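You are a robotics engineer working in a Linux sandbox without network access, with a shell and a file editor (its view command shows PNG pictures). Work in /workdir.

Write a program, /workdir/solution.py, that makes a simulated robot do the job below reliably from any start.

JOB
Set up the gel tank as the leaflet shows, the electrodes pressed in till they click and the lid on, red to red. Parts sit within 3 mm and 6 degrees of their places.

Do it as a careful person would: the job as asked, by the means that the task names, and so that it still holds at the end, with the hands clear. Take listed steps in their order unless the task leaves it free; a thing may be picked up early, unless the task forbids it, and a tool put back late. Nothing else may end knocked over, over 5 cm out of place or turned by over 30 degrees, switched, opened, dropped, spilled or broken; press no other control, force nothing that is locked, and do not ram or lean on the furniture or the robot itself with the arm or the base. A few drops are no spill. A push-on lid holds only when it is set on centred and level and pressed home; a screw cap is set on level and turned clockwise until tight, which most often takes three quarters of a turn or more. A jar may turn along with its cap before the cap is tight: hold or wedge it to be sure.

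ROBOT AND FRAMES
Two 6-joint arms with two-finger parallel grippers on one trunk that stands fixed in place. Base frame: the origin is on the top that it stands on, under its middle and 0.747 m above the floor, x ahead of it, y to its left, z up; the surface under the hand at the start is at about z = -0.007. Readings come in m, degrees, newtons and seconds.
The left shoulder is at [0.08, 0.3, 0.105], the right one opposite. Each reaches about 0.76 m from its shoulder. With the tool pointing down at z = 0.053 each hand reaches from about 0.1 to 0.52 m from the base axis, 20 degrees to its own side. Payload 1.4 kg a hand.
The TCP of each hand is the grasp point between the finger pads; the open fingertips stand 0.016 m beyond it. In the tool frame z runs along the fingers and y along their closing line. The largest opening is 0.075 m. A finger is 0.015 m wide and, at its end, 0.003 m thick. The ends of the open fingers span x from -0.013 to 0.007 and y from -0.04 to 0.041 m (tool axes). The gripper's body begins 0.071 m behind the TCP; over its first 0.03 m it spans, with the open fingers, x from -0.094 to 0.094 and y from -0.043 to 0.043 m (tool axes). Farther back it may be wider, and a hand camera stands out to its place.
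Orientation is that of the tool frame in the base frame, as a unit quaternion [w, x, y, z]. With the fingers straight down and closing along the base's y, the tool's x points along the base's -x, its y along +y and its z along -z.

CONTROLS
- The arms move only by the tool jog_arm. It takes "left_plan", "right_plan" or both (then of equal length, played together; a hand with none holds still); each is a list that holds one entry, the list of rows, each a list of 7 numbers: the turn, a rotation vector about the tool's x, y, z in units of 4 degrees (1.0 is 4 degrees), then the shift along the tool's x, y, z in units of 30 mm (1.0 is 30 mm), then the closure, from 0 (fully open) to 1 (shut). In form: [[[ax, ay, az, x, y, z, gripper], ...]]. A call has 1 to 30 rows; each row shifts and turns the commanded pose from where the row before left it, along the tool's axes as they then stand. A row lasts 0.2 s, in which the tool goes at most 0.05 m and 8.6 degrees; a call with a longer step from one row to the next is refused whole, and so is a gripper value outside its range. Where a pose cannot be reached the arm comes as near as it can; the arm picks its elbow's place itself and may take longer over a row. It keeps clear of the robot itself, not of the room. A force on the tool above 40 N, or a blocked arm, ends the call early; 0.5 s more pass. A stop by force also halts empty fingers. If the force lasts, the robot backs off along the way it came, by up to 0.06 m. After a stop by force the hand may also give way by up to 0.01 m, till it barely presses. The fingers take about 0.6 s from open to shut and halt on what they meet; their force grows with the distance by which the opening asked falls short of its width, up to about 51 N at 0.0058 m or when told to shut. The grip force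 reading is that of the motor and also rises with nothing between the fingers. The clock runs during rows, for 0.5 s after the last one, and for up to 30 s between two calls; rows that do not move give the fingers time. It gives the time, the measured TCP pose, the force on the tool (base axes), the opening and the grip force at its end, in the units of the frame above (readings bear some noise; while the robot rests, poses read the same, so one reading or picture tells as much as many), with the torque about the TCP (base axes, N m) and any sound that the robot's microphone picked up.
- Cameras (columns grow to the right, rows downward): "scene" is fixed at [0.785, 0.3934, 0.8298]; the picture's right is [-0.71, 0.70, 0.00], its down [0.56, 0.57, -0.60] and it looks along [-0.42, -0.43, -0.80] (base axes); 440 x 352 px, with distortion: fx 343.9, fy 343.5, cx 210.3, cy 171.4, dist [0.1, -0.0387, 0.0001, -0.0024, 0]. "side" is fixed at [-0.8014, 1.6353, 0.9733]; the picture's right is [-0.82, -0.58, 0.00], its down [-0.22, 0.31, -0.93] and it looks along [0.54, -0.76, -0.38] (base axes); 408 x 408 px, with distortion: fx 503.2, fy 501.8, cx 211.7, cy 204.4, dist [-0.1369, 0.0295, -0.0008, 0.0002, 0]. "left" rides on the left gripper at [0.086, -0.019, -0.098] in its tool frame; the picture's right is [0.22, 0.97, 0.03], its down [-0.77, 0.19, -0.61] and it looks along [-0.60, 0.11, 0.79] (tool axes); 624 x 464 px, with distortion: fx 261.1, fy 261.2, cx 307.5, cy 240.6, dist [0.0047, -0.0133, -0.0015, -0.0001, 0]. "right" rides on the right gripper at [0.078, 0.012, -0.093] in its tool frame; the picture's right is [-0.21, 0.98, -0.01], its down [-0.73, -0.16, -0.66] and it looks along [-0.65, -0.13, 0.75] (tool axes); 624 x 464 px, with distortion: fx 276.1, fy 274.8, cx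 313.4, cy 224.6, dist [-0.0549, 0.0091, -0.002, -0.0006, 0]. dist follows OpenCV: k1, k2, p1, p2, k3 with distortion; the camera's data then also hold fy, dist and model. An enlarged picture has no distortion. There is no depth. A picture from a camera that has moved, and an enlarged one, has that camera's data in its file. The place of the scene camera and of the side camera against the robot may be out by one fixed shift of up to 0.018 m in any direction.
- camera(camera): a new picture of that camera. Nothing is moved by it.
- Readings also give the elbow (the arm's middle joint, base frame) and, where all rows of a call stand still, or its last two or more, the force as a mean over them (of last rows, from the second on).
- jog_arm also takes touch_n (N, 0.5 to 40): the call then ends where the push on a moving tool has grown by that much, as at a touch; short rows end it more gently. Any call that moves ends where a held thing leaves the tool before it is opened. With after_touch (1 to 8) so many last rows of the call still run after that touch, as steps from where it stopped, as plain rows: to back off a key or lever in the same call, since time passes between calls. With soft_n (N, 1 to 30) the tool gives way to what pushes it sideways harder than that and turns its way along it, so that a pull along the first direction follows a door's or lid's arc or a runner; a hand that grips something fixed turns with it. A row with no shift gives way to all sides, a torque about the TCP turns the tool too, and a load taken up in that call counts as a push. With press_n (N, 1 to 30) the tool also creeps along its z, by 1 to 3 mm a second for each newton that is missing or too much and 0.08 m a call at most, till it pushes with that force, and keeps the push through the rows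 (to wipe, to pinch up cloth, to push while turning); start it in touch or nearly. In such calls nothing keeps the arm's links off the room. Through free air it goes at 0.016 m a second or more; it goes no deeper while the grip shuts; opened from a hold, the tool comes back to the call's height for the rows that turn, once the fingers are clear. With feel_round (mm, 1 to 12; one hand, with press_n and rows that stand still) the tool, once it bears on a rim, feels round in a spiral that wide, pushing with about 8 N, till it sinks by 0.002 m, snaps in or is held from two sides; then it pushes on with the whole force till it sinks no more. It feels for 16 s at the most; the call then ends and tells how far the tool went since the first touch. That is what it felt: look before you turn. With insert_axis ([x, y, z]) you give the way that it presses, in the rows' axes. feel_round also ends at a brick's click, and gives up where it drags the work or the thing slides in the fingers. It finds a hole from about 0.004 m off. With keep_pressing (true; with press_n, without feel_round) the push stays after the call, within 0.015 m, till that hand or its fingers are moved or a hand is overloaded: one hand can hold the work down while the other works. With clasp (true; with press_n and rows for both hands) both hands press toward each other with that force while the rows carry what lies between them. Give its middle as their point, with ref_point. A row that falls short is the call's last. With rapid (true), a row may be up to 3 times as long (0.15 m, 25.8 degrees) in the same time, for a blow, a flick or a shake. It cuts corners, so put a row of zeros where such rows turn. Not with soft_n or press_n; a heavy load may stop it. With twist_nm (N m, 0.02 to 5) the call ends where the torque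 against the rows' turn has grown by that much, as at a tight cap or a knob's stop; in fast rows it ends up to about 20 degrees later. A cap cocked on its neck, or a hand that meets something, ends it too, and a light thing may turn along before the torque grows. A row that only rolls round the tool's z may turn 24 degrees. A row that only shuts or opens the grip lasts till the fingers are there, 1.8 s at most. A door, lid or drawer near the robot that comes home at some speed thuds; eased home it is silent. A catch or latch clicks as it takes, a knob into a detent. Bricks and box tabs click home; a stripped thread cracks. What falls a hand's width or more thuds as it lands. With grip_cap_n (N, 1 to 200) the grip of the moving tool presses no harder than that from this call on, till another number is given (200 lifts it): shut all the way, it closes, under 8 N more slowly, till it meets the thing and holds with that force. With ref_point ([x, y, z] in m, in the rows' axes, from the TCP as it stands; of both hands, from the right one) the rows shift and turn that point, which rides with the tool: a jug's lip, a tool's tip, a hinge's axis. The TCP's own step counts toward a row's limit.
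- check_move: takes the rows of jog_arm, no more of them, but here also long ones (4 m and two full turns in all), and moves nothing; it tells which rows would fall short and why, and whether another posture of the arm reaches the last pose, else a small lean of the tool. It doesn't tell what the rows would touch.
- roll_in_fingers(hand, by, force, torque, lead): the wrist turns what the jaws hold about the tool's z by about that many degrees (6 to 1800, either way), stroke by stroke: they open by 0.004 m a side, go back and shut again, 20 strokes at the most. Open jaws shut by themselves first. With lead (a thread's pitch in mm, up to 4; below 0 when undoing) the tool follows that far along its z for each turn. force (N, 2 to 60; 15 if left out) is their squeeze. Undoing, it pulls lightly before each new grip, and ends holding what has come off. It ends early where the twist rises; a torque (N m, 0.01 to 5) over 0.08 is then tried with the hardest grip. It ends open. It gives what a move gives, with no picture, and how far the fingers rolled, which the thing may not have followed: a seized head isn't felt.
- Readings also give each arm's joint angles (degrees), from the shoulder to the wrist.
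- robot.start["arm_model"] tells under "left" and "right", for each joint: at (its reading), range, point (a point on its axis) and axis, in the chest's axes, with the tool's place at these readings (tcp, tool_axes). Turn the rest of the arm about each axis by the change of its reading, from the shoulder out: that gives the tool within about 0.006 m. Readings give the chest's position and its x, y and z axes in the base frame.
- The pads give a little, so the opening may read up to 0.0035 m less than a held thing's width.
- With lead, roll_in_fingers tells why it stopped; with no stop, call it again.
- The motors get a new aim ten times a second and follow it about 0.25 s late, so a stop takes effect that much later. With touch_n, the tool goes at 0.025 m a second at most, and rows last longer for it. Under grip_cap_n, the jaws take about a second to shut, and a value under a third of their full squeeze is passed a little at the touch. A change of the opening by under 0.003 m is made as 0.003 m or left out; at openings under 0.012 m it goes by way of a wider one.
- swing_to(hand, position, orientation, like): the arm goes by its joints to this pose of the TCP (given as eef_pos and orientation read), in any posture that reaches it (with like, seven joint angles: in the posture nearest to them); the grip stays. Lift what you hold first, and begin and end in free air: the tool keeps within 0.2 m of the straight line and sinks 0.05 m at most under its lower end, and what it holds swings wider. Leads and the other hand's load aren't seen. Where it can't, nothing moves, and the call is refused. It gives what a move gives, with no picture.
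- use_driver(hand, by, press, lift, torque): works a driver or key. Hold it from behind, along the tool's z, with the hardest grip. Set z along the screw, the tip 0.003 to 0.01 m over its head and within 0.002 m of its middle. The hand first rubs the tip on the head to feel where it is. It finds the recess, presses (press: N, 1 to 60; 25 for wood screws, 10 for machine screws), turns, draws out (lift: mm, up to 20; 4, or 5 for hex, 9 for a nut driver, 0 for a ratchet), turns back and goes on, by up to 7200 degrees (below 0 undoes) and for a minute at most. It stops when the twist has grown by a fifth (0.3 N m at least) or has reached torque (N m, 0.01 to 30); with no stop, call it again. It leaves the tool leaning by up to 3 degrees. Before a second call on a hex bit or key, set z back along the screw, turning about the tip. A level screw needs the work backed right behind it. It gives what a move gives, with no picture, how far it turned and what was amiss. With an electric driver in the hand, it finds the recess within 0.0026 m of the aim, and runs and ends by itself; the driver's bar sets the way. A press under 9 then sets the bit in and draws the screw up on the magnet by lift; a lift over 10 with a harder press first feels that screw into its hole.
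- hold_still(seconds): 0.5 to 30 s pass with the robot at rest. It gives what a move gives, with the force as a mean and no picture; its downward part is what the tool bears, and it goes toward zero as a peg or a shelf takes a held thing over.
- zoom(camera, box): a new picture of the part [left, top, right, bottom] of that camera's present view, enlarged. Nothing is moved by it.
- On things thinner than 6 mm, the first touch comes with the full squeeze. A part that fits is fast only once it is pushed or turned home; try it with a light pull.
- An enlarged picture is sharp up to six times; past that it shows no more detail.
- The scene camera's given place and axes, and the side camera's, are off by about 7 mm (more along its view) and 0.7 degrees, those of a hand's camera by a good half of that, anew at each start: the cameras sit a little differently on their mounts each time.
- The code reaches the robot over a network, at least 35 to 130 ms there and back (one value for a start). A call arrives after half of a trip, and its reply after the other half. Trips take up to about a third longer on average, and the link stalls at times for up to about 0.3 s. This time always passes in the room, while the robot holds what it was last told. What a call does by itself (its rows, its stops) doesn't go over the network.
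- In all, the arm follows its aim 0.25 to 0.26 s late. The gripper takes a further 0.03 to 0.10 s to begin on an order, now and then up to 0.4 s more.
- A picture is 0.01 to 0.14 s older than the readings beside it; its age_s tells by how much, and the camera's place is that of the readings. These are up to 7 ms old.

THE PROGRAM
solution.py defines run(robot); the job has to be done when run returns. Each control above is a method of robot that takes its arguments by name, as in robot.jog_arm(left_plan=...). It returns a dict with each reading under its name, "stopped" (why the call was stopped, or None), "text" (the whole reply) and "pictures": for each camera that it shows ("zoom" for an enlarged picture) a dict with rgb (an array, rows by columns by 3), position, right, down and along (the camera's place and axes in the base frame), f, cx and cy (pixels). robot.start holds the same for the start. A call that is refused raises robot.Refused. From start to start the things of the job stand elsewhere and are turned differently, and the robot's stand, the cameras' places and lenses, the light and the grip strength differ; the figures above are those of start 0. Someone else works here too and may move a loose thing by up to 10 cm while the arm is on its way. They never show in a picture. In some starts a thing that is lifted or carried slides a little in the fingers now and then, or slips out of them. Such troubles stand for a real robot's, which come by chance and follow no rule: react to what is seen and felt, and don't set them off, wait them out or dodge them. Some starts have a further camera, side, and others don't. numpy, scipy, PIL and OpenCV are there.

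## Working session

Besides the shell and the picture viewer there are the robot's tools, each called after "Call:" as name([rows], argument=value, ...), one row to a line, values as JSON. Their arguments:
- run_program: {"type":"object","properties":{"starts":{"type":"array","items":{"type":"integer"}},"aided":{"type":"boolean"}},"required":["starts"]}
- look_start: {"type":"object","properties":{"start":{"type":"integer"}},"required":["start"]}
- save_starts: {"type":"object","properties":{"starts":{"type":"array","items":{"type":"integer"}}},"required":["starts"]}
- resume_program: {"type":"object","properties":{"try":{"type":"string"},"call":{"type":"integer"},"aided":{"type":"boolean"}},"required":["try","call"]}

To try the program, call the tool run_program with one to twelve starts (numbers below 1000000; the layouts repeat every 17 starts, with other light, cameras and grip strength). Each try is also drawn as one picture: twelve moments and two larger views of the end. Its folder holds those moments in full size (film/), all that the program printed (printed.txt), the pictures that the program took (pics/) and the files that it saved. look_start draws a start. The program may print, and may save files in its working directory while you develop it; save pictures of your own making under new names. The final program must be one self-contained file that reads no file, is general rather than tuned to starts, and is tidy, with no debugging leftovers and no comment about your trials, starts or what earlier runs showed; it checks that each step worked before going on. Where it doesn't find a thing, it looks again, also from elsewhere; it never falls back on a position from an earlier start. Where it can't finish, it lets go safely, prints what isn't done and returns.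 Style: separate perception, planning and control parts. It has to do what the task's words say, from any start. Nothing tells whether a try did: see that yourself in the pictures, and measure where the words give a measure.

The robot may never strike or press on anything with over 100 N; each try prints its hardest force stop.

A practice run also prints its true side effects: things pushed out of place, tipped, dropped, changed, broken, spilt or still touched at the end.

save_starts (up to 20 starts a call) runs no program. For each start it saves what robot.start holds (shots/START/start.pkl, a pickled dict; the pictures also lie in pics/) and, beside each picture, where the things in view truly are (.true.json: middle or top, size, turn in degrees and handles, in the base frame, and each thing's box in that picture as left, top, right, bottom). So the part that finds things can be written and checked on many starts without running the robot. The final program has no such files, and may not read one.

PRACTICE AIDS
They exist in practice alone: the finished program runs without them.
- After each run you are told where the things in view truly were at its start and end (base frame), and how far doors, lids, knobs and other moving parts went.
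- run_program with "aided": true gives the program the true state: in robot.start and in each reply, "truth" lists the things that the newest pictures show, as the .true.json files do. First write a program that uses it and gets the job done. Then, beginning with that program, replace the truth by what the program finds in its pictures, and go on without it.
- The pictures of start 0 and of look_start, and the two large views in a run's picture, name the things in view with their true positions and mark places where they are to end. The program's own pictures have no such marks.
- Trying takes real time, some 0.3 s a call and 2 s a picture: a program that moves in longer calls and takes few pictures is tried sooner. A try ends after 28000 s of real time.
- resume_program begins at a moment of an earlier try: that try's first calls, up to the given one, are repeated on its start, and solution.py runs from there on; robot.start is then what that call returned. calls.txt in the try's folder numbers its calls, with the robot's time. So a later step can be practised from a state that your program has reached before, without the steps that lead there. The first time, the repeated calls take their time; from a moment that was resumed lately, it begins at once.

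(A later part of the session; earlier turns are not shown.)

```bash
cd /workdir; mkdir -p tmp; cat > mont.py <<'E'
import sys,cv2,numpy as np
def mont(files,out,cols=3,scale=1.0):
    ims=[cv2.imread(f) if isinstance(f,str) else f for f in files]
    h=max(i.shape[0] for i in ims); w=max(i.shape[1] for i in ims)
    rows=(len(ims)+cols-1)//cols
    M=np.zeros((rows*h,cols*w,3),np.uint8)
    for k,i in enumerate(ims):
        M[(k//cols)*h:(k//cols)*h+i.shape[0],(k%cols)*w:(k%cols)*w+i.shape[1]]=i
    if scale!=1: M=cv2.resize(M,None,fx=scale,fy=scale,interpolation=cv2.INTER_AREA if scale<1 else cv2.INTER_CUBIC)
    cv2.imwrite(out,M)
if __name__=='__main__':
    mont(sys.argv[4:],sys.argv[1],int(sys.argv[2]),float(sys.argv[3]))
E
python3 mont.py tmp/a.png 4 1 $(for s in 0 1 2 3 4 5 6 7 8 9 10 11 12 13 14 15; do echo shots/$s/pics/000_scene.png; done); for s in 0 1 2 3 4 5 6 7 8 9 10 11 12 13 14 15 16 17 18 19; do cat shots/$s/pics/000_scene.json; echo; done; for s in 0 1 2 3 4 5 6 7 8 9 10 11 12 13 14 15 16 17 18 19; do cat shots/$s/pics/000_right.json; echo; done; file shots/*/pics/000_right.png shots/*/pics/000_scene.png| cut -c1-80
```

```text
{"position": [0.785, 0.3934, 0.8298], "right": [-0.7137, 0.7005, 0.0], "down": [0.5583, 0.5688, -0.6039], "along": [-0.423, -0.431, -0.797], "f": 343.9, "cx": 210.3, "cy": 171.4, "fy": 343.5, "dist": [0.1, -0.0387, 0.0001, -0.0024, 0], "model": "radial", "age_s": 0.088}
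{"position": [-0.6386, -0.7547, 0.9653], "right": [0.5047, -0.8633, 0.0], "down": [-0.5189, -0.3033, -0.7992], "along": [0.69, 0.4034, -0.601], "f": 468.6, "cx": 220.4, "cy": 174.1, "fy": 468.6, "dist": [0.0625, -0.0344, 0.0014, 0.0006, 0], "model": "radial", "age_s": 0.038}
{"position": [-0.5235, -0.8135, 0.9804], "right": [0.5857, -0.8105, 0.0], "down": [-0.5164, -0.3731, -0.7708], "along": [0.6248, 0.4514, -0.6371], "f": 482.8, "cx": 216.1, "cy": 184.0, "fy": 483.1, "dist": [0.0773, -0.0037, 0.0006, -0.002, 0], "model": "radial", "age_s": 0.093}
{"position": [-0.3916, 0.7644, 1.4956], "right": [-0.7285, -0.6851, 0.0], "down": [-0.5051, 0.5371, -0.6756], "along": [0.4628, -0.4922, -0.7373], "f": 473.3, "cx": 224.8, "cy": 172.3, "fy": 473.3, "dist": [0.1, -0.0411, -0.0, -0.002, 0], "model": "radial", "age_s": 0.075}
{"position": [-0.1765, -0.8534, 1.0487], "right": [0.8282, -0.5605, 0.0], "down": [-0.3976, -0.5875, -0.7048], "along": [0.395, 0.5837, -0.7094], "f": 459.4, "cx": 217.5, "cy": 176.1, "fy": 460.9, "dist": [0.0984, -0.0137, -0.0012, 0.0007, 0], "model": "radial", "age_s": 0.134}
{"position": [-0.0678, -0.6458, 0.8224], "right": [0.7196, -0.6944, 0.0], "down": [-0.505, -0.5234, -0.6863], "along": [0.4766, 0.4939, -0.7273], "f": 444.4, "cx": 216.6, "cy": 177.5, "fy": 446.1, "dist": [0.1, -0.0049, -0.001, 0.0009, 0], "model": "radial", "age_s": 0.033}
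{"position": [0.8426, -0.2436, 0.9197], "right": [0.2203, 0.9754, 0.0], "down": [0.8035, -0.1815, -0.567], "along": [-0.5531, 0.1249, -0.8237], "f": 388.4, "cx": 220.7, "cy": 167.8, "fy": 388.2, "dist": [0.0726, -0.013, -0.0002, 0.0021, 0], "model": "radial", "age_s": 0.105}
{"position": [-0.0384, 0.4575, 0.8803], "right": [-0.7974, -0.6035, 0.0], "down": [-0.4672, 0.6172, -0.6331], "along": [0.3821, -0.5048, -0.7741], "f": 372.8, "cx": 219.3, "cy": 175.2, "fy": 374.1, "dist": [0.1, -0.0289, -0.0001, 0.0001, 0], "model": "radial", "age_s": 0.094}
{"position": [-0.4865, 0.6717, 0.8106], "right": [-0.6451, -0.7641, 0.0], "down": [-0.3913, 0.3303, -0.8589], "along": [0.6563, -0.5541, -0.5121], "f": 468.6, "cx": 224.2, "cy": 173.5, "fy": 467.5, "dist": [0.1, -0.0211, 0.0003, -0.0006, 0], "model": "radial", "age_s": 0.055}
{"position": [-0.4013, 1.0339, 1.1377], "right": [-0.8488, -0.5287, 0.0], "down": [-0.3212, 0.5156, -0.7943], "along": [0.42, -0.6742, -0.6075], "f": 468.6, "cx": 214.1, "cy": 176.8, "fy": 468.7, "dist": [0.1, -0.0203, 0.0008, 0.0015, 0], "model": "radial", "age_s": 0.071}
{"position": [-0.3585, 0.6552, 0.9792], "right": [-0.7536, -0.6573, 0.0], "down": [-0.424, 0.4862, -0.7641], "along": [0.5023, -0.5758, -0.6451], "f": 468.6, "cx": 218.6, "cy": 174.2, "fy": 467.7, "dist": [0.1, -0.0345, 0.0002, -0.0005, 0], "model": "radial", "age_s": 0.05}
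{"position": [-0.4044, -0.6774, 0.6283], "right": [0.5278, -0.8493, 0.0], "down": [-0.4485, -0.2788, -0.8492], "along": [0.7212, 0.4482, -0.5281], "f": 468.6, "cx": 226.2, "cy": 179.2, "fy": 470.1, "dist": [0.1, -0.0529, -0.0001, 0.0008, 0], "model": "radial", "age_s": 0.115}
{"position": [-0.1754, 0.2641, 0.8904], "right": [-0.5377, -0.8431, 0.0], "down": [-0.6223, 0.3969, -0.6747], "along": [0.5689, -0.3628, -0.7381], "f": 473.3, "cx": 213.6, "cy": 180.7, "fy": 472.0, "dist": [0.1, -0.0162, 0.0008, -0.0008, 0], "model": "radial", "age_s": 0.038}
{"position": [0.9671, -0.3029, 0.8113], "right": [0.3124, 0.9499, 0.0], "down": [0.6791, -0.2233, -0.6992], "along": [-0.6642, 0.2184, -0.7149], "f": 391.4, "cx": 219.4, "cy": 170.0, "fy": 392.9, "dist": [0.0572, -0.0076, -0.0016, -0.0002, 0], "model": "radial", "age_s": 0.095}
{"position": [0.8645, -0.3834, 0.9012], "right": [0.3675, 0.93, 0.0], "down": [0.7268, -0.2872, -0.6239], "along": [-0.5803, 0.2293, -0.7815], "f": 334.2, "cx": 220.1, "cy": 167.3, "fy": 333.7, "dist": [0.1, -0.0221, 0.0001, -0.0004, 0], "model": "radial", "age_s": 0.05}
{"position": [0.8827, -0.7303, 1.0132], "right": [0.7565, 0.654, 0.0], "down": [0.476, -0.5506, -0.6858], "along": [-0.4485, 0.5188, -0.7278], "f": 487.7, "cx": 224.6, "cy": 165.4, "fy": 487.9, "dist": [0.1, -0.0177, -0.0006, -0.0005, 0], "model": "radial", "age_s": 0.098}
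{"position": [-0.1053, 0.3107, 0.9119], "right": [-0.7357, -0.6774, 0.0], "down": [-0.5173, 0.5618, -0.6456], "along": [0.4373, -0.4749, -0.7637], "f": 367.5, "cx": 224.7, "cy": 178.3, "fy": 367.2, "dist": [0.0687, -0.0063, 0.0005, 0.0002, 0], "model": "radial", "age_s": 0.035}
{"position": [-0.0196, 0.4407, 0.8791], "right": [-0.7481, -0.6635, 0.0], "down": [-0.5139, 0.5795, -0.6325], "along": [0.4197, -0.4732, -0.7745], "f": 381.5, "cx": 220.6, "cy": 174.5, "fy": 381.4, "dist": [0.0661, -0.0261, -0.0005, 0.0, 0], "model": "radial", "age_s": 0.061}
{"position": [-0.196, -0.7529, 0.809], "right": [0.7581, -0.6521, 0.0], "down": [-0.4571, -0.5314, -0.7132], "along": [0.4651, 0.5407, -0.701], "f": 419.3, "cx": 210.4, "cy": 169.4, "fy": 419.1, "dist": [0.0751, -0.0232, 0.0003, 0.0006, 0], "model": "radial", "age_s": 0.075}
{"position": [0.3383, -0.7629, 0.8953], "right": [0.9878, 0.156, 0.0], "down": [0.128, -0.8109, -0.571], "along": [-0.0891, 0.564, -0.8209], "f": 385.8, "cx": 224.8, "cy": 167.4, "fy": 385.2, "dist": [0.0719, -0.015, -0.0006, 0.0006, 0], "model": "radial", "age_s": 0.097}
{"position": [0.3225, -0.2857, 0.2234], "right": [0.2028, 0.9791, 0.0149], "down": [0.7433, -0.1638, 0.6485], "along": [0.6374, -0.1204, -0.7611], "f": 276.1, "cx": 313.4, "cy": 224.6, "fy": 274.8, "dist": [-0.0549, 0.0091, -0.002, -0.0006, 0], "model": "radial", "age_s": 0.096}
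{"position": [0.1103, -0.6118, 0.2174], "right": [0.2827, 0.959, -0.0207], "down": [0.7712, -0.2144, 0.5995], "along": [0.5705, -0.1854, -0.8002], "f": 218.2, "cx": 313.6, "cy": 230.0, "fy": 217.6, "dist": [-0.0007, 0.0, -0.0014, -0.0002, 0], "model": "radial", "age_s": 0.049}
{"position": [0.1125, -0.6117, 0.2168], "right": [0.3008, 0.9535, -0.0198], "down": [0.7597, -0.227, 0.6094], "along": [0.5766, -0.1984, -0.7927], "f": 234.8, "cx": 299.8, "cy": 230.7, "fy": 235.0, "dist": [-0.0572, 0.016, 0.0017, -0.0005, 0], "model": "radial", "age_s": 0.086}
{"position": [0.1105, -0.6095, 0.218], "right": [0.1937, 0.9799, 0.0487], "down": [0.7525, -0.1802, 0.6334], "along": [0.6294, -0.0861, -0.7723], "f": 213.5, "cx": 315.5, "cy": 227.4, "fy": 213.3, "dist": [-0.0344, 0.0233, 0.0018, -0.0026, 0], "model": "radial", "age_s": 0.081}
{"position": [0.3158, -0.2753, 0.2216], "right": [0.2531, 0.9668, 0.0361], "down": [0.7712, -0.2241, 0.5959], "along": [0.5841, -0.123, -0.8023], "f": 227.0, "cx": 312.5, "cy": 232.2, "fy": 226.6, "dist": [-0.055, 0.0267, -0.0001, -0.002, 0], "model": "radial", "age_s": 0.136}
{"position": [0.3212, -0.2809, 0.2195], "right": [0.2423, 0.97, -0.0231], "down": [0.6904, -0.1557, 0.7065], "along": [0.6816, -0.1871, -0.7073], "f": 234.6, "cx": 307.0, "cy": 232.8, "fy": 234.7, "dist": [-0.0032, 0.0008, -0.0, -0.001, 0], "model": "radial", "age_s": 0.031}
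{"position": [0.0843, -0.5202, 0.2165], "right": [0.1026, 0.9941, -0.0357], "down": [0.7591, -0.0551, 0.6487], "along": [0.6429, -0.0936, -0.7602], "f": 263.0, "cx": 314.8, "cy": 245.9, "fy": 263.9, "dist": [-0.019, -0.0054, -0.0008, 0.0005, 0], "model": "radial", "age_s": 0.104}
{"position": [0.3236, -0.279, 0.2164], "right": [0.1488, 0.9888, 0.0123], "down": [0.7087, -0.1152, 0.696], "along": [0.6896, -0.0948, -0.718], "f": 239.1, "cx": 311.8, "cy": 231.7, "fy": 238.8, "dist": [0.0127, -0.0122, -0.0001, 0.0006, 0], "model": "radial", "age_s": 0.115}
{"position": [0.3208, -0.2815, 0.2213], "right": [0.2107, 0.9753, 0.0657], "down": [0.7955, -0.2101, 0.5684], "along": [0.5682, -0.0674, -0.8201], "f": 254.0, "cx": 321.0, "cy": 228.7, "fy": 253.0, "dist": [-0.0296, -0.0032, -0.0014, 0.001, 0], "model": "radial", "age_s": 0.044}
{"position": [0.3183, -0.2835, 0.2213], "right": [0.1231, 0.99, -0.0699], "down": [0.8226, -0.0623, 0.5652], "along": [0.5551, -0.1271, -0.822], "f": 251.3, "cx": 311.5, "cy": 234.6, "fy": 251.3, "dist": [-0.0275, 0.0096, 0.0004, 0.0014, 0], "model": "radial", "age_s": 0.032}
{"position": [0.321, -0.2763, 0.2189], "right": [0.2634, 0.9641, 0.0321], "down": [0.7607, -0.2281, 0.6076], "along": [0.5932, -0.1357, -0.7935], "f": 296.7, "cx": 299.3, "cy": 238.7, "fy": 296.2, "dist": [-0.03, -0.013, 0.0007, 0.0004, 0], "model": "radial", "age_s": 0.038}
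{"position": [0.1086, -0.6157, 0.2182], "right": [0.2182, 0.9729, -0.0766], "down": [0.7396, -0.1136, 0.6634], "along": [0.6367, -0.2015, -0.7444], "f": 221.6, "cx": 316.6, "cy": 242.8, "fy": 221.9, "dist": [-0.0531, 0.0173, 0.0003, -0.0002, 0], "model": "radial", "age_s": 0.031}
{"position": [0.0825, -0.5271, 0.2218], "right": [0.2169, 0.9737, 0.0701], "down": [0.7426, -0.2112, 0.6356], "along": [0.6336, -0.0859, -0.7689], "f": 202.6, "cx": 325.2, "cy": 233.3, "fy": 201.6, "dist": [0.0085, 0.0159, 0.0007, 0.0001, 0], "model": "radial", "age_s": 0.023}
{"position": [0.0907, -0.5201, 0.2159], "right": [0.2153, 0.9766, 0.0059], "down": [0.767, -0.1729, 0.618], "along": [0.6045, -0.1286, -0.7862], "f": 262.5, "cx": 307.4, "cy": 228.0, "fy": 262.2, "dist": [-0.0047, -0.0103, 0.0001, 0.0007, 0], "model": "radial", "age_s": 0.082}
{"position": [0.105, -0.6156, 0.2183], "right": [0.1136, 0.9925, -0.0454], "down": [0.7755, -0.06, 0.6285], "along": [0.621, -0.1065, -0.7765], "f": 226.7, "cx": 314.8, "cy": 226.9, "fy": 226.1, "dist": [-0.032, 0.0099, -0.0, -0.002, 0], "model": "radial", "age_s": 0.015}
{"position": [0.3195, -0.2805, 0.2216], "right": [0.2749, 0.9603, 0.0474], "down": [0.7112, -0.2363, 0.662], "along": [0.6469, -0.1483, -0.748], "f": 242.9, "cx": 303.1, "cy": 235.2, "fy": 243.1, "dist": [-0.0268, 0.002, -0.0006, -0.0002, 0], "model": "radial", "age_s": 0.041}
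{"position": [0.0831, -0.5295, 0.2242], "right": [0.1113, 0.9924, -0.0526], "down": [0.6962, -0.0401, 0.7166], "along": [0.7091, -0.1164, -0.6954], "f": 215.0, "cx": 304.0, "cy": 240.7, "fy": 214.9, "dist": [-0.0274, 0.012, -0.0028, -0.0015, 0], "model": "radial", "age_s": 0.044}
{"position": [0.3228, -0.2808, 0.2229], "right": [0.1811, 0.9834, -0.0047], "down": [0.7303, -0.1314, 0.6704], "along": [0.6587, -0.1248, -0.742], "f": 251.8, "cx": 307.3, "cy": 240.9, "fy": 251.2, "dist": [-0.0354, -0.0011, 0.0009, -0.0021, 0], "model": "radial", "age_s": 0.032}
{"position": [0.1094, -0.6168, 0.2165], "right": [0.1801, 0.9826, -0.0452], "down": [0.7346, -0.1038, 0.6706], "along": [0.6542, -0.154, -0.7405], "f": 259.5, "cx": 310.1, "cy": 231.1, "fy": 260.1, "dist": [-0.0244, -0.0005, -0.0014, -0.0018, 0], "model": "radial", "age_s": 0.041}
{"position": [0.1039, -0.6113, 0.2177], "right": [0.281, 0.9582, 0.0537], "down": [0.7462, -0.2534, 0.6156], "along": [0.6035, -0.1329, -0.7862], "f": 248.7, "cx": 296.1, "cy": 229.1, "fy": 249.0, "dist": [-0.0352, 0.0211, 0.0014, 0.0002, 0], "model": "radial", "age_s": 0.019}bash: file: command not found
```

View /workdir/tmp/a.png

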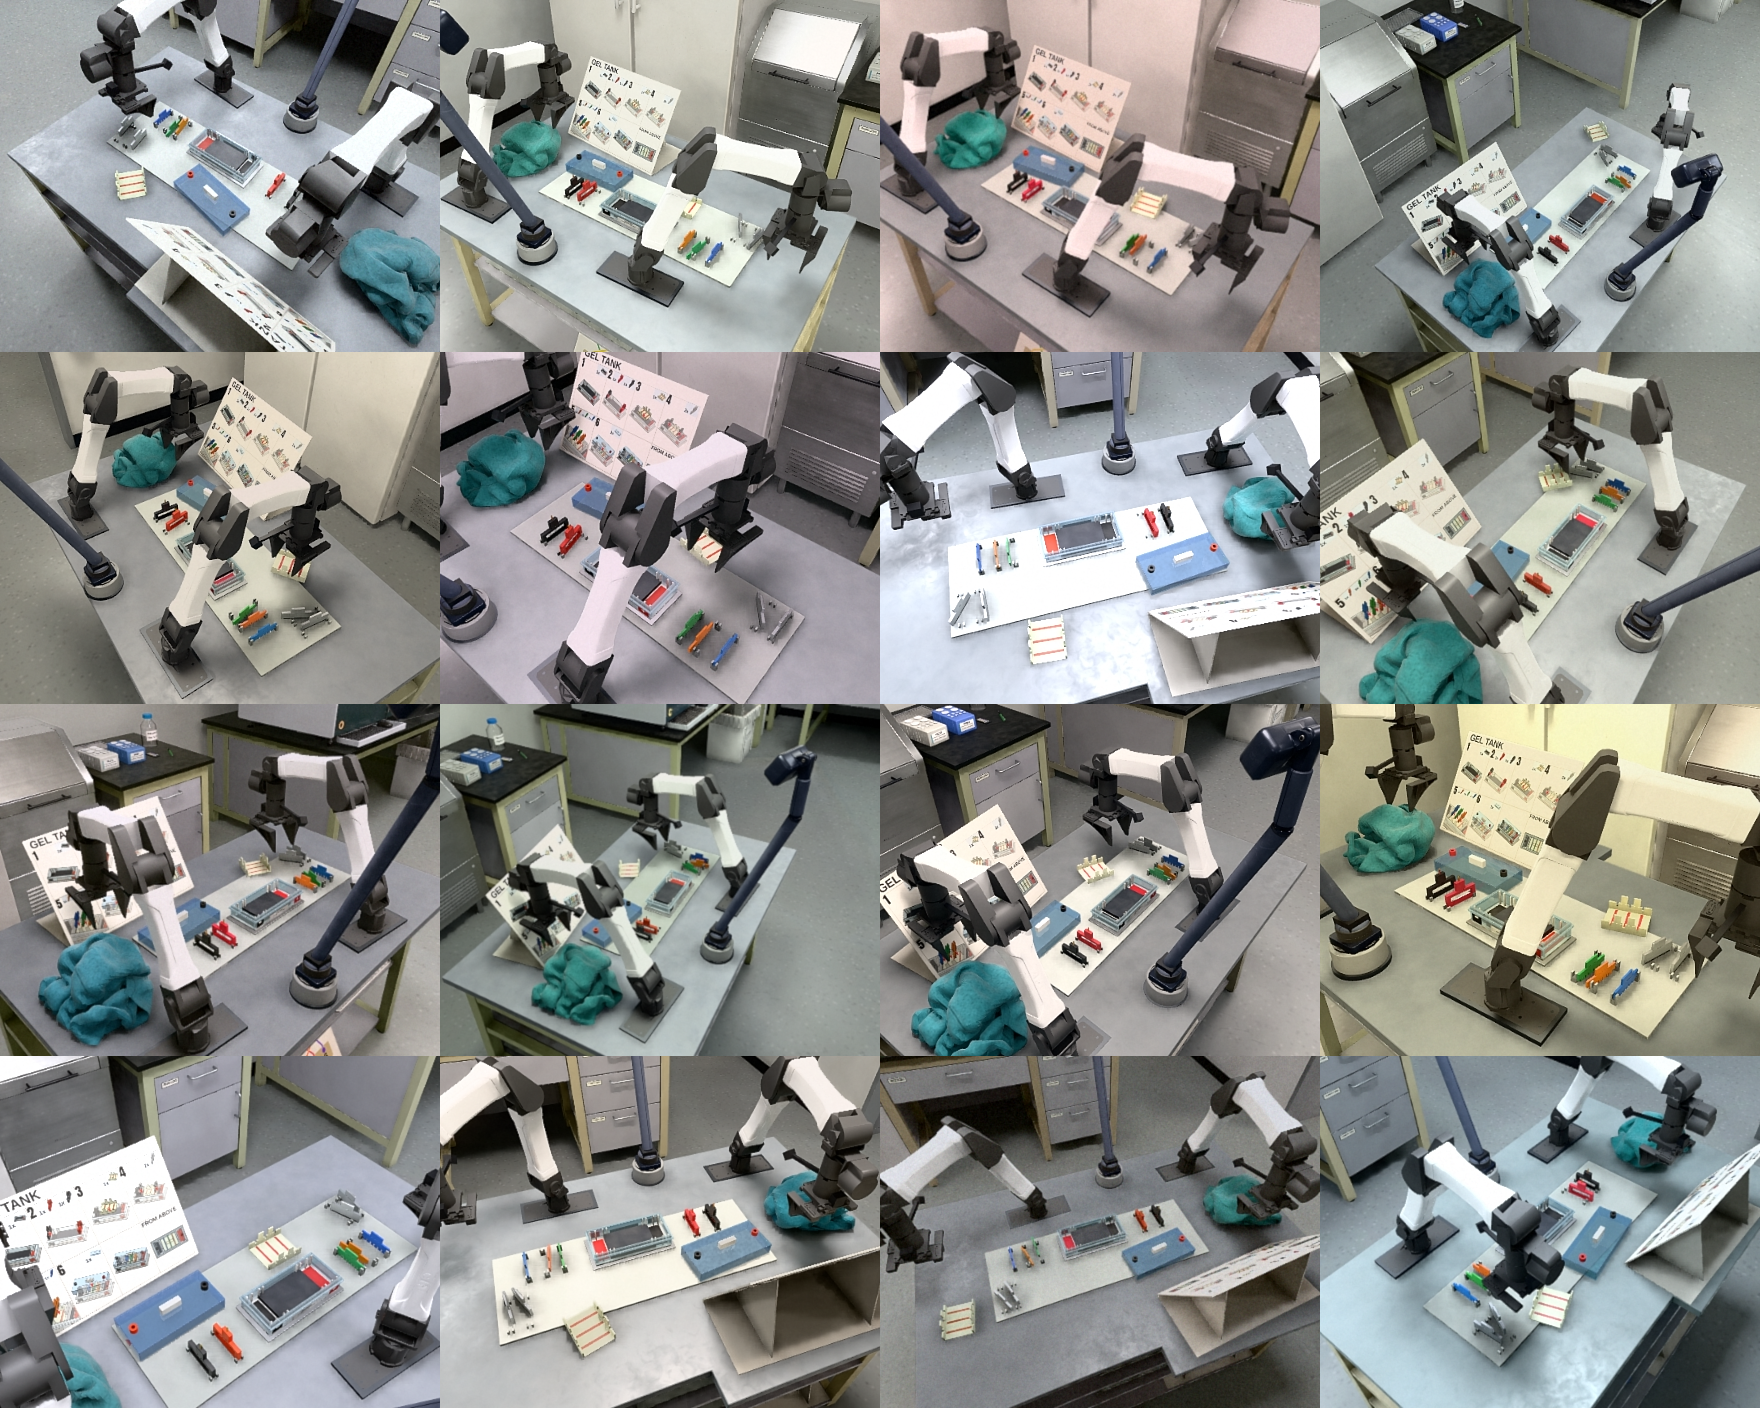

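```bash
cd /workdir; cat > solution.py <<'E'
import numpy as np, cv2
def run(robot):
    print(robot.start.get('truth'))
    for b in [[120,50,245,180],[135,60,195,115],[180,70,240,125],[125,100,185,150],[165,110,230,170],[125,145,195,195],[155,185,225,235],[115,170,165,205],[225,220,290,270],[280,215,330,255]]:
        r=robot.zoom(camera='scene',box=b)
        p=r['pictures']['zoom']
        print({k:(v if k!='rgb' else v.shape) for k,v in p.items()}, r.keys())
E
```

```text
(no output)
```

Call:
run_program(starts=[1], aided=true)

```text
start 1: the program ran to its end; ended at 0 s after 10 calls; force stops 0; side effects: ts shirt is still touched; picture: runs/002_start1/film.png
truly, at the start (base frame, m): gel tray middle [0.359, -0.267, 0.02], turned 92.0 degrees; casting gate middle [0.36, -0.456, 0.021], turned -67.0 degrees; casting gate middle [0.33, -0.516, 0.021], turned 80.0 degrees; blue gel comb middle [0.219, -0.439, 0.022], turned -94.0 degrees; green gel comb middle [0.205, -0.39, 0.018], turned 75.0 degrees; orange gel comb middle [0.224, -0.353, 0.022], turned 86.0 degrees; gel tank lid middle [0.366, 0.053, 0.026], turned -94.0 degrees; black electrode middle [0.253, 0.067, 0.034], turned -94.0 degrees; red electrode middle [0.257, 0.021, 0.034], turned 84.0 degrees; teal lab t-shirt middle [0.327, 0.337, 0.037], its own corners (two of the hem, then the upper outer ends) [[0.375, 0.432, -0.007], [0.355, 0.402, -0.007], [0.293, 0.437, 0.022], [0.307, 0.434, -0.005]], the middle of its top edge [0.301, 0.28, 0.07], 13% lying open; gel tank leaflet middle [0.584, 0.093, 0.124], turned -100.0 degrees; teal sample box inner wall middle [0.076, -0.424, -0.192], turned to 0.0 degrees (shut 90.0, open 0.0)
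truly, at the end (base frame, m): gel tray middle [0.359, -0.267, 0.02], turned 92.0 degrees; casting gate middle [0.36, -0.456, 0.021], turned -67.0 degrees; casting gate middle [0.33, -0.516, 0.021], turned 80.0 degrees; blue gel comb middle [0.219, -0.439, 0.022], turned -94.0 degrees; green gel comb middle [0.205, -0.39, 0.018], turned 75.0 degrees; orange gel comb middle [0.224, -0.353, 0.022], turned 86.0 degrees; gel tank lid middle [0.366, 0.053, 0.026], turned -94.0 degrees; black electrode middle [0.253, 0.067, 0.034], turned -94.0 degrees; red electrode middle [0.257, 0.021, 0.034], turned 84.0 degrees; teal lab t-shirt middle [0.327, 0.337, 0.037], its own corners (two of the hem, then the upper outer ends) [[0.375, 0.431, -0.007], [0.355, 0.402, -0.007], [0.294, 0.436, 0.022], [0.307, 0.434, -0.005]], the middle of its top edge [0.302, 0.281, 0.071], 13% lying open; gel tank leaflet middle [0.584, 0.093, 0.124], turned -100.0 degrees; teal sample box inner wall middle [0.076, -0.424, -0.192], turned to 0.0 degrees (shut 90.0, open 0.0)
truly, parts that move: teal sample box inner wall turns from 90 (shut) to 0 (open) degrees: 0 at the start, 0 to 0 on the way, 0 at the end
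-0.7547,  0.9653]), 'right': array([ 0.5047, -0.8633,  0.    ]), 'down': array([-0.5189, -0.3033, -0.7992]), 'along': array([ 0.69  ,  0.4034, -0.601 ]), 'f': 3293.1, 'cx': 678.9, 'cy': 520.0, 'age_s': 0.027, 'rgb': (351, 440, 3)} dict_keys(['stopped', 'text', '7.03 times; it has an f, cx and cy of its own', 'truth', 'pictures'])
{'position': array([-0.6386, -0.7547,  0.9653]), 'right': array([ 0.5047, -0.8633,  0.    ]), 'down': array([-0.5189, -0.3033, -0.7992]), 'along': array([ 0.69  ,  0.4034, -0.601 ]), 'f': 2739.8, 'cx': 353.8, 'cy': 374.7, 'age_s': 0.044, 'rgb': (351, 440, 3)} dict_keys(['stopped', 'text', '5.85 times; it has an f, cx and cy of its own', 'truth', 'pictures'])
{'position': array([-0.6386, -0.7547,  0.9653]), 'right': array([ 0.5047, -0.8633,  0.    ]), 'down': array([-0.5189, -0.3033, -0.7992]), 'along': array([ 0.69  ,  0.4034, -0.601 ]), 'f': 2952.9, 'cx': 600.0, 'cy': 201.2, 'age_s': 0.017, 'rgb': (351, 440, 3)} dict_keys(['stopped', 'text', '6.30 times; it has an f, cx and cy of its own', 'truth', 'pictures'])
{'position': array([-0.6386, -0.7547,  0.9653]), 'right': array([ 0.5047, -0.8633,  0.    ]), 'down': array([-0.5189, -0.3033, -0.7992]), 'along': array([ 0.69  ,  0.4034, -0.601 ]), 'f': 2949.6, 'cx': 411.0, 'cy': -50.3, 'age_s': 0.034, 'rgb': (351, 440, 3)} dict_keys(['stopped', 'text', '6.29 times; it has an f, cx and cy of its own', 'truth', 'pictures'])
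{'position': array([-0.6386, -0.7547,  0.9653]), 'right': array([ 0.5047, -0.8633,  0.    ]), 'down': array([-0.5189, -0.3033, -0.7992]), 'along': array([ 0.69  ,  0.4034, -0.601 ]), 'f': 4138.0, 'cx': 928.3, 'cy': 57.1, 'age_s': 0.017, 'rgb': (351, 440, 3)} dict_keys(['stopped', 'text', '8.83 times; it has an f, cx and cy of its own', 'truth', 'pictures'])
{'position': array([-0.6386, -0.7547,  0.9653]), 'right': array([ 0.5047, -0.8633,  0.    ]), 'down': array([-0.5189, -0.3033, -0.7992]), 'along': array([ 0.69  ,  0.4034, -0.601 ]), 'f': 3180.7, 'cx': -31.3, 'cy': -304.4, 'age_s': 0.034, 'rgb': (351, 440, 3)} dict_keys(['stopped', 'text', '6.79 times; it has an f, cx and cy of its own', 'truth', 'pictures'])
{'position': array([-0.6386, -0.7547,  0.9653]), 'right': array([ 0.5047, -0.8633,  0.    ]), 'down': array([-0.5189, -0.3033, -0.7992]), 'along': array([ 0.69  ,  0.4034, -0.601 ]), 'f': 4118.0, 'cx': -520.5, 'cy': -357.9, 'age_s': 0.017, 'rgb': (351, 440, 3)} dict_keys(['stopped', 'text', '8.79 times; it has an f, cx and cy of its own', 'truth', 'pictures'])
```

```bash
cd /workdir; ls -R runs | head -60; cat runs/002_start1/calls.txt; python3 mont.py tmp/a.png 3 1.4 runs/002_start1/pics/*zoom*.png
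```

```text
runs:
002_start1

runs/002_start1:
calls.txt
film
film.png
pics
printed.txt
solution.py

runs/002_start1/film:
00_0s.png
01_0s.png
02_0s.png
03_0s.png
04_0s.png
05_0s.png
06_0s.png
07_0s.png
08_0s.png
09_0s.png
10_0s.png
11_0s.png

runs/002_start1/pics:
000_left.json
000_left.png
000_right.json
000_right.png
000_scene.json
000_scene.png
000_side.json
000_side.png
001_zoom.json
001_zoom.png
002_zoom.json
002_zoom.png
003_zoom.json
003_zoom.png
004_zoom.json
004_zoom.png
005_zoom.json
005_zoom.png
006_zoom.json
006_zoom.png
007_zoom.json
007_zoom.png
008_zoom.json
008_zoom.png
009_zoom.json
009_zoom.png
010_zoom.json
010_zoom.png
1 0.1 s zoom
2 0.1 s zoom
3 0.1 s zoom
4 0.2 s zoom
5 0.2 s zoom
6 0.3 s zoom
7 0.3 s zoom
8 0.4 s zoom
9 0.4 s zoom
10 0.5 s zoom
```

View /workdir/tmp/a.png

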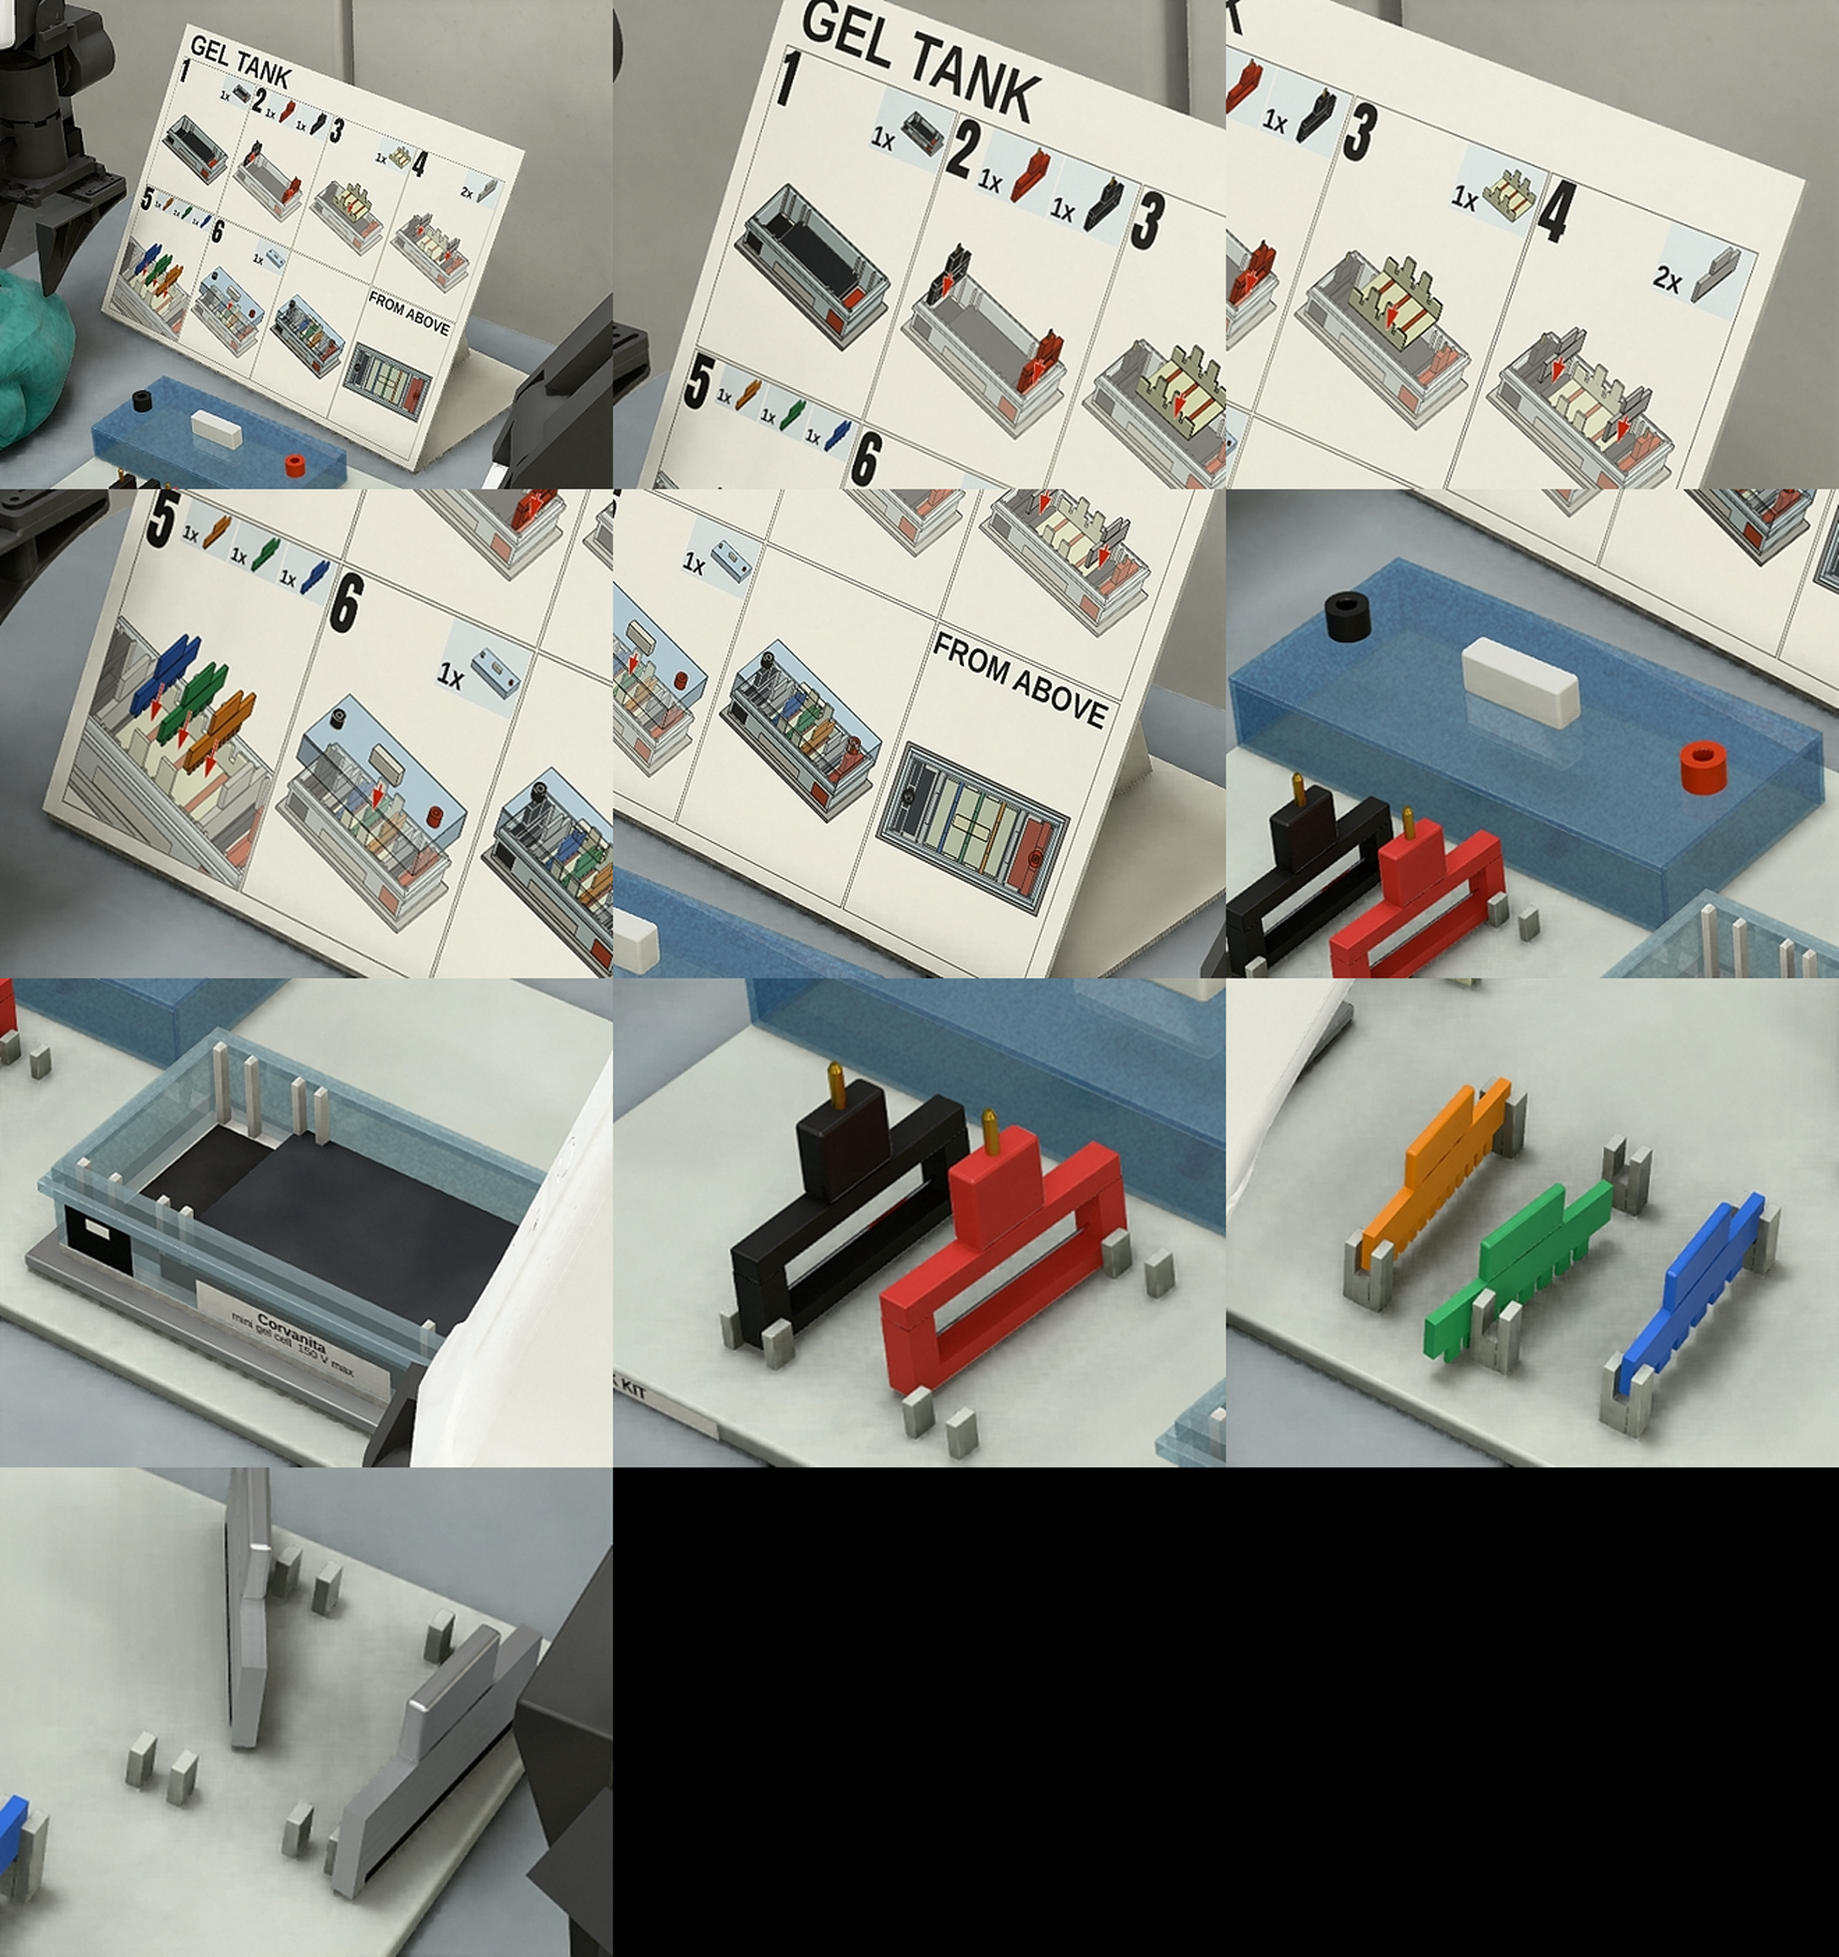

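```bash
cd /workdir; mkdir -p dev; cat > dev/base.py <<'E'
import numpy as np, cv2, pickle, time
from scipy.spatial.transform import Rotation as Rot
def q2R(q): return Rot.from_quat([q[1],q[2],q[3],q[0]]).as_matrix()
def R2q(R):
    q=Rot.from_matrix(R).as_quat(); return [q[3],q[0],q[1],q[2]]
def rv(v): return Rot.from_rotvec(v).as_matrix()
def logR(R): return Rot.from_matrix(R).as_rotvec()
DOWN=np.diag([-1.,1,-1])
def tool(yaw=0,pitch=0,roll=0):
    return rv([0,0,np.radians(yaw)])@rv([0,-np.radians(pitch),0])@rv([np.radians(roll),0,0])@DOWN
LOG=[]
class Arm:
    def __init__(s,robot,side):
        s.robot=robot; s.side=side; s.take(robot.start); s.cp=s.p.copy(); s.cR=s.R.copy(); s.g=0.
    def take(s,r):
        s.r=r
        s.p=np.array(r[s.side+'_eef_pos']); s.R=q2R(r[s.side+'_orientation']); s.q=np.array(r[s.side+'_joint angles']); s.f=np.array(r[s.side+'_wrist_force'])
    def go(s,p,R,g=None,v=0.03,still=0,show=True,**kw):
        if g is not None: s.g=g
        p=np.array(p,float)
        w=logR(s.cR.T@R); n=int(max(1,np.ceil(np.linalg.norm(p-s.cp)/v),np.ceil(np.degrees(np.linalg.norm(w))/7)))
        rows=[]
        for i in range(n):
            Ri=s.cR@rv(w*i/n)
            rows.append([*(np.degrees(w)/n/4),*(Ri.T@(p-s.cp)/n/0.03),s.g])
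        rows+=[[0]*6+[s.g]]*still
        r=s.robot.jog_arm(**{s.side+'_plan':[[[float(x) for x in row] for row in rows]]},**kw)
        s.take(r); s.cp=p; s.cR=R
        LOG.append(dict(kind='move',side=s.side,cp=p,cR=R,r={k:v for k,v in r.items() if k!='pictures'}))
        if show: print(s.side,'cmd',np.round(p,4),'err mm',np.round((s.p-p)*1e3,1),'deg',np.round(np.degrees(logR(s.R@R.T)),2),'f',s.f,r['stopped'],r['t'])
        return r
    def cam(s,name=None):
        r=s.robot.camera(camera=name or s.side)
        LOG.append(dict(kind='pic',side=s.side,cam=name or s.side,p=s.p,R=s.R,q=s.q,r=r,w=s.r[s.side+'_width'])); return r
    def zoom(s,box,name=None):
        r=s.robot.zoom(camera=name or s.side,box=[int(b) for b in box])
        LOG.append(dict(kind='pic',side=s.side,cam=name or s.side,p=s.p,R=s.R,q=s.q,r=r,w=s.r[s.side+'_width'])); return r
def save(): pickle.dump(LOG,open('log.pkl','wb'))
E
cat dev/base.py > solution.py; cat >> solution.py <<'E'
def run(robot):
    a=Arm(robot,'right')
    t0=time.time()
    r=a.go(a.p,a.R); print(r['text'],list(r['pictures']),time.time()-t0)
    r=a.go(a.cp,a.cR); r=a.go(a.cp,a.cR)
    r=a.go([0.3,-0.3,0.14],tool()); 
    t0=time.time(); r=a.cam(); print(r['text'],r.keys(),time.time()-t0)
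    r=a.go(a.cp,a.cR)
    for ax in range(3):
        for d in [1]*6+[-1]*8:
            p=a.cp.copy(); p[ax]-=d*0.001; a.go(p,a.cR)
    a.go([0.28,-0.06,0.14],tool()); a.cam(); r=a.zoom([156,0,468,232]); print(r['text'])
    a.go([0.28,-0.06,0.18],tool(0,0)); a.cam()
    a.go([0.28,-0.06,0.10],tool(0,-15)); a.cam()
    a.go([0.2,-0.06,0.14],tool(0,0)); a.cam()
    a.go([0.2,-0.3,0.14],tool(0,0)); a.cam()
    a.go([0.3,-0.2,0.14],tool(90,0)); a.cam()
    a.go([0.3,-0.2,0.14],tool(-60,0)); a.cam()
    print(robot.check_move(right_plan=[[[0,0,0,-20,0,0,0]]]))
    save()
E
```

```text
(no output)
```

Call:
run_program(starts=[0], aided=true)

```text
start 0: the program ran to its end; ended at 53 s after 64 calls; force stops 0; side effects: none; picture: runs/003_start0/film.png
truly, at the start (base frame, m): gel tray middle [0.552, -0.187, 0.014], turned -122.0 degrees; casting gate middle [0.438, -0.297, 0.022], turned 109.0 degrees; casting gate middle [0.432, -0.371, 0.022], turned 111.0 degrees; blue gel comb middle [0.323, -0.316, 0.023], turned -83.0 degrees; green gel comb middle [0.332, -0.257, 0.019], turned 105.0 degrees; orange gel comb middle [0.306, -0.245, 0.019], turned 108.0 degrees; gel tank lid middle [0.432, 0.017, 0.026], turned -93.0 degrees; black electrode middle [0.263, 0.176, 0.034], turned -83.0 degrees; red electrode middle [0.271, 0.116, 0.034], turned 97.0 degrees; gel tank leaflet middle [0.605, 0.253, 0.126], turned -84.0 degrees; teal lab t-shirt middle [0.283, 0.461, 0.039], its own corners (two of the hem, then the upper outer ends) [[0.313, 0.563, -0.005], [0.299, 0.53, -0.006], [0.232, 0.552, 0.024], [0.246, 0.553, -0.003]], the middle of its top edge [0.269, 0.4, 0.072], 12% lying open; gel tank kit board middle [0.35, -0.054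, 0.008], turned -83.0 degrees; gel tank middle [0.299, -0.06, 0.024], turned -83.0 degrees; vacuum manifold kit board middle [0.494, 0.211, -0.181], turned -83.0 degrees; luer adapter middle [0.369, 0.514, -0.165], turned -83.0 degrees
truly, at the end (base frame, m): gel tray middle [0.552, -0.187, 0.014], turned -122.0 degrees; casting gate middle [0.438, -0.297, 0.022], turned 109.0 degrees; casting gate middle [0.432, -0.371, 0.022], turned 111.0 degrees; blue gel comb middle [0.323, -0.316, 0.023], turned -83.0 degrees; green gel comb middle [0.332, -0.257, 0.019], turned 105.0 degrees; orange gel comb middle [0.306, -0.245, 0.019], turned 108.0 degrees; gel tank lid middle [0.432, 0.017, 0.026], turned -93.0 degrees; black electrode middle [0.263, 0.176, 0.034], turned -83.0 degrees; red electrode middle [0.271, 0.116, 0.034], turned 97.0 degrees; gel tank middle [0.299, -0.06, 0.024], turned -83.0 degrees; gel tank kit board middle [0.35, -0.054, 0.008], turned -83.0 degrees; gel tank leaflet middle [0.605, 0.253, 0.126], turned -84.0 degrees; teal lab t-shirt middle [0.283, 0.461, 0.039], its own corners (two of the hem, then the upper outer ends) [[0.313, 0.563, -0.005], [0.299, 0.53, -0.006], [0.232, 0.552, 0.024], [0.246, 0.553, -0.003]], the middle of its top edge [0.269, 0.4, 0.072], 12% lying open; vacuum manifold kit board middle [0.494, 0.211, -0.181], turned -83.0 degrees; luer adapter middle [0.369, 0.514, -0.165], turned -83.0 degrees
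 0.326 m and 0.0 degrees; no clear posture reaches the last pose from here)', 'truth': [{'name': 'gel tray', 'centre': [0.552, -0.187, 0.014], 'size': [0.094, 0.077, 0.041], 'yaw': -122.0, 'tilt': 0, 'foot_top_z': [-0.007, 0.034]}, {'name': 'casting gate', 'centre': [0.438, -0.297, 0.022], 'size': [0.006, 0.078, 0.043], 'yaw': 109.0, 'tilt': 0, 'foot_top_z': [0.0, 0.043]}, {'name': 'casting gate', 'centre': [0.432, -0.371, 0.022], 'size': [0.006, 0.078, 0.043], 'yaw': 111.0, 'tilt': 0, 'foot_top_z': [0.0, 0.043]}, {'name': 'blue gel comb', 'centre': [0.323, -0.316, 0.023], 'size': [0.004, 0.077, 0.037], 'yaw': -83.0, 'tilt': 0, 'foot_top_z': [0.004, 0.042]}, {'name': 'green gel comb', 'centre': [0.332, -0.257, 0.019], 'size': [0.004, 0.077, 0.037], 'yaw': 105.0, 'tilt': 0, 'foot_top_z': [0.0, 0.038]}, {'name': 'orange gel comb', 'centre': [0.306, -0.245, 0.019], 'size': [0.004, 0.077, 0.037], 'yaw': 108.0, 'tilt': 0, 'foot_top_z': [0.0, 0.038]}, {'name': 'gel tank lid', 'centre': [0.432, 0.017, 0.026], 'size': [0.206, 0.097, 0.051], 'yaw': -93.0, 'tilt': 0, 'foot_top_z': [0.0, 0.052]}, {'name': 'black electrode', 'centre': [0.263, 0.176, 0.034], 'size': [0.009, 0.078, 0.067], 'yaw': -83.0, 'tilt': 0, 'foot_top_z': [0.0, 0.068]}, {'name': 'red electrode', 'centre': [0.271, 0.116, 0.034], 'size': [0.009, 0.078, 0.067], 'yaw': 97.0, 'tilt': 0, 'foot_top_z': [0.0, 0.068]}, {'name': 'gel tank', 'centre': [0.299, -0.06, 0.024], 'size': [0.217, 0.105, 0.047], 'yaw': -83.0, 'tilt': 0, 'foot_top_z': [0.0, 0.047]}, {'name': 'gel tank kit board', 'centre': [0.35, -0.054, 0.008], 'size': [0.674, 0.243, 0.03], 'yaw': -83.0, 'tilt': 0, 'foot_top_z': [-0.007, 0.023]}, {'name': 'gel tank leaflet', 'centre': [0.605, 0.253, 0.126], 'size': [0.42, 0.193, 0.265], 'yaw': -84.0, 'tilt': 0, 'foot_top_z':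 [-0.007, 0.258]}, {'name': 'teal lab t-shirt', 'centre': [0.283, 0.461, 0.039], 'corners': [[0.373, 0.567, 0.008], [0.18, 0.529, -0.003], [0.172, 0.401, 0.002], [0.379, 0.384, 0.061]], 'top_z': 0.134, 'own_corners': [[0.313, 0.563, -0.005], [0.299, 0.53, -0.006], [0.232, 0.552, 0.024], [0.246, 0.553, -0.003]], 'lies_open': 0.12, 'neck': [0.269, 0.4, 0.072]}, {'name': 'vacuum manifold kit board', 'centre': [0.494, 0.211, -0.181], 'size': [0.715, 0.258, 0.023], 'yaw': -83.0, 'tilt': 0, 'foot_top_z': [-0.192, -0.169]}, {'name': 'luer adapter', 'centre': [0.369, 0.514, -0.165], 'size': [0.016, 0.016, 0.032], 'yaw': -83.0, 'tilt': 0, 'foot_top_z': [-0.181, -0.149]}], 'pictures': {}}
```

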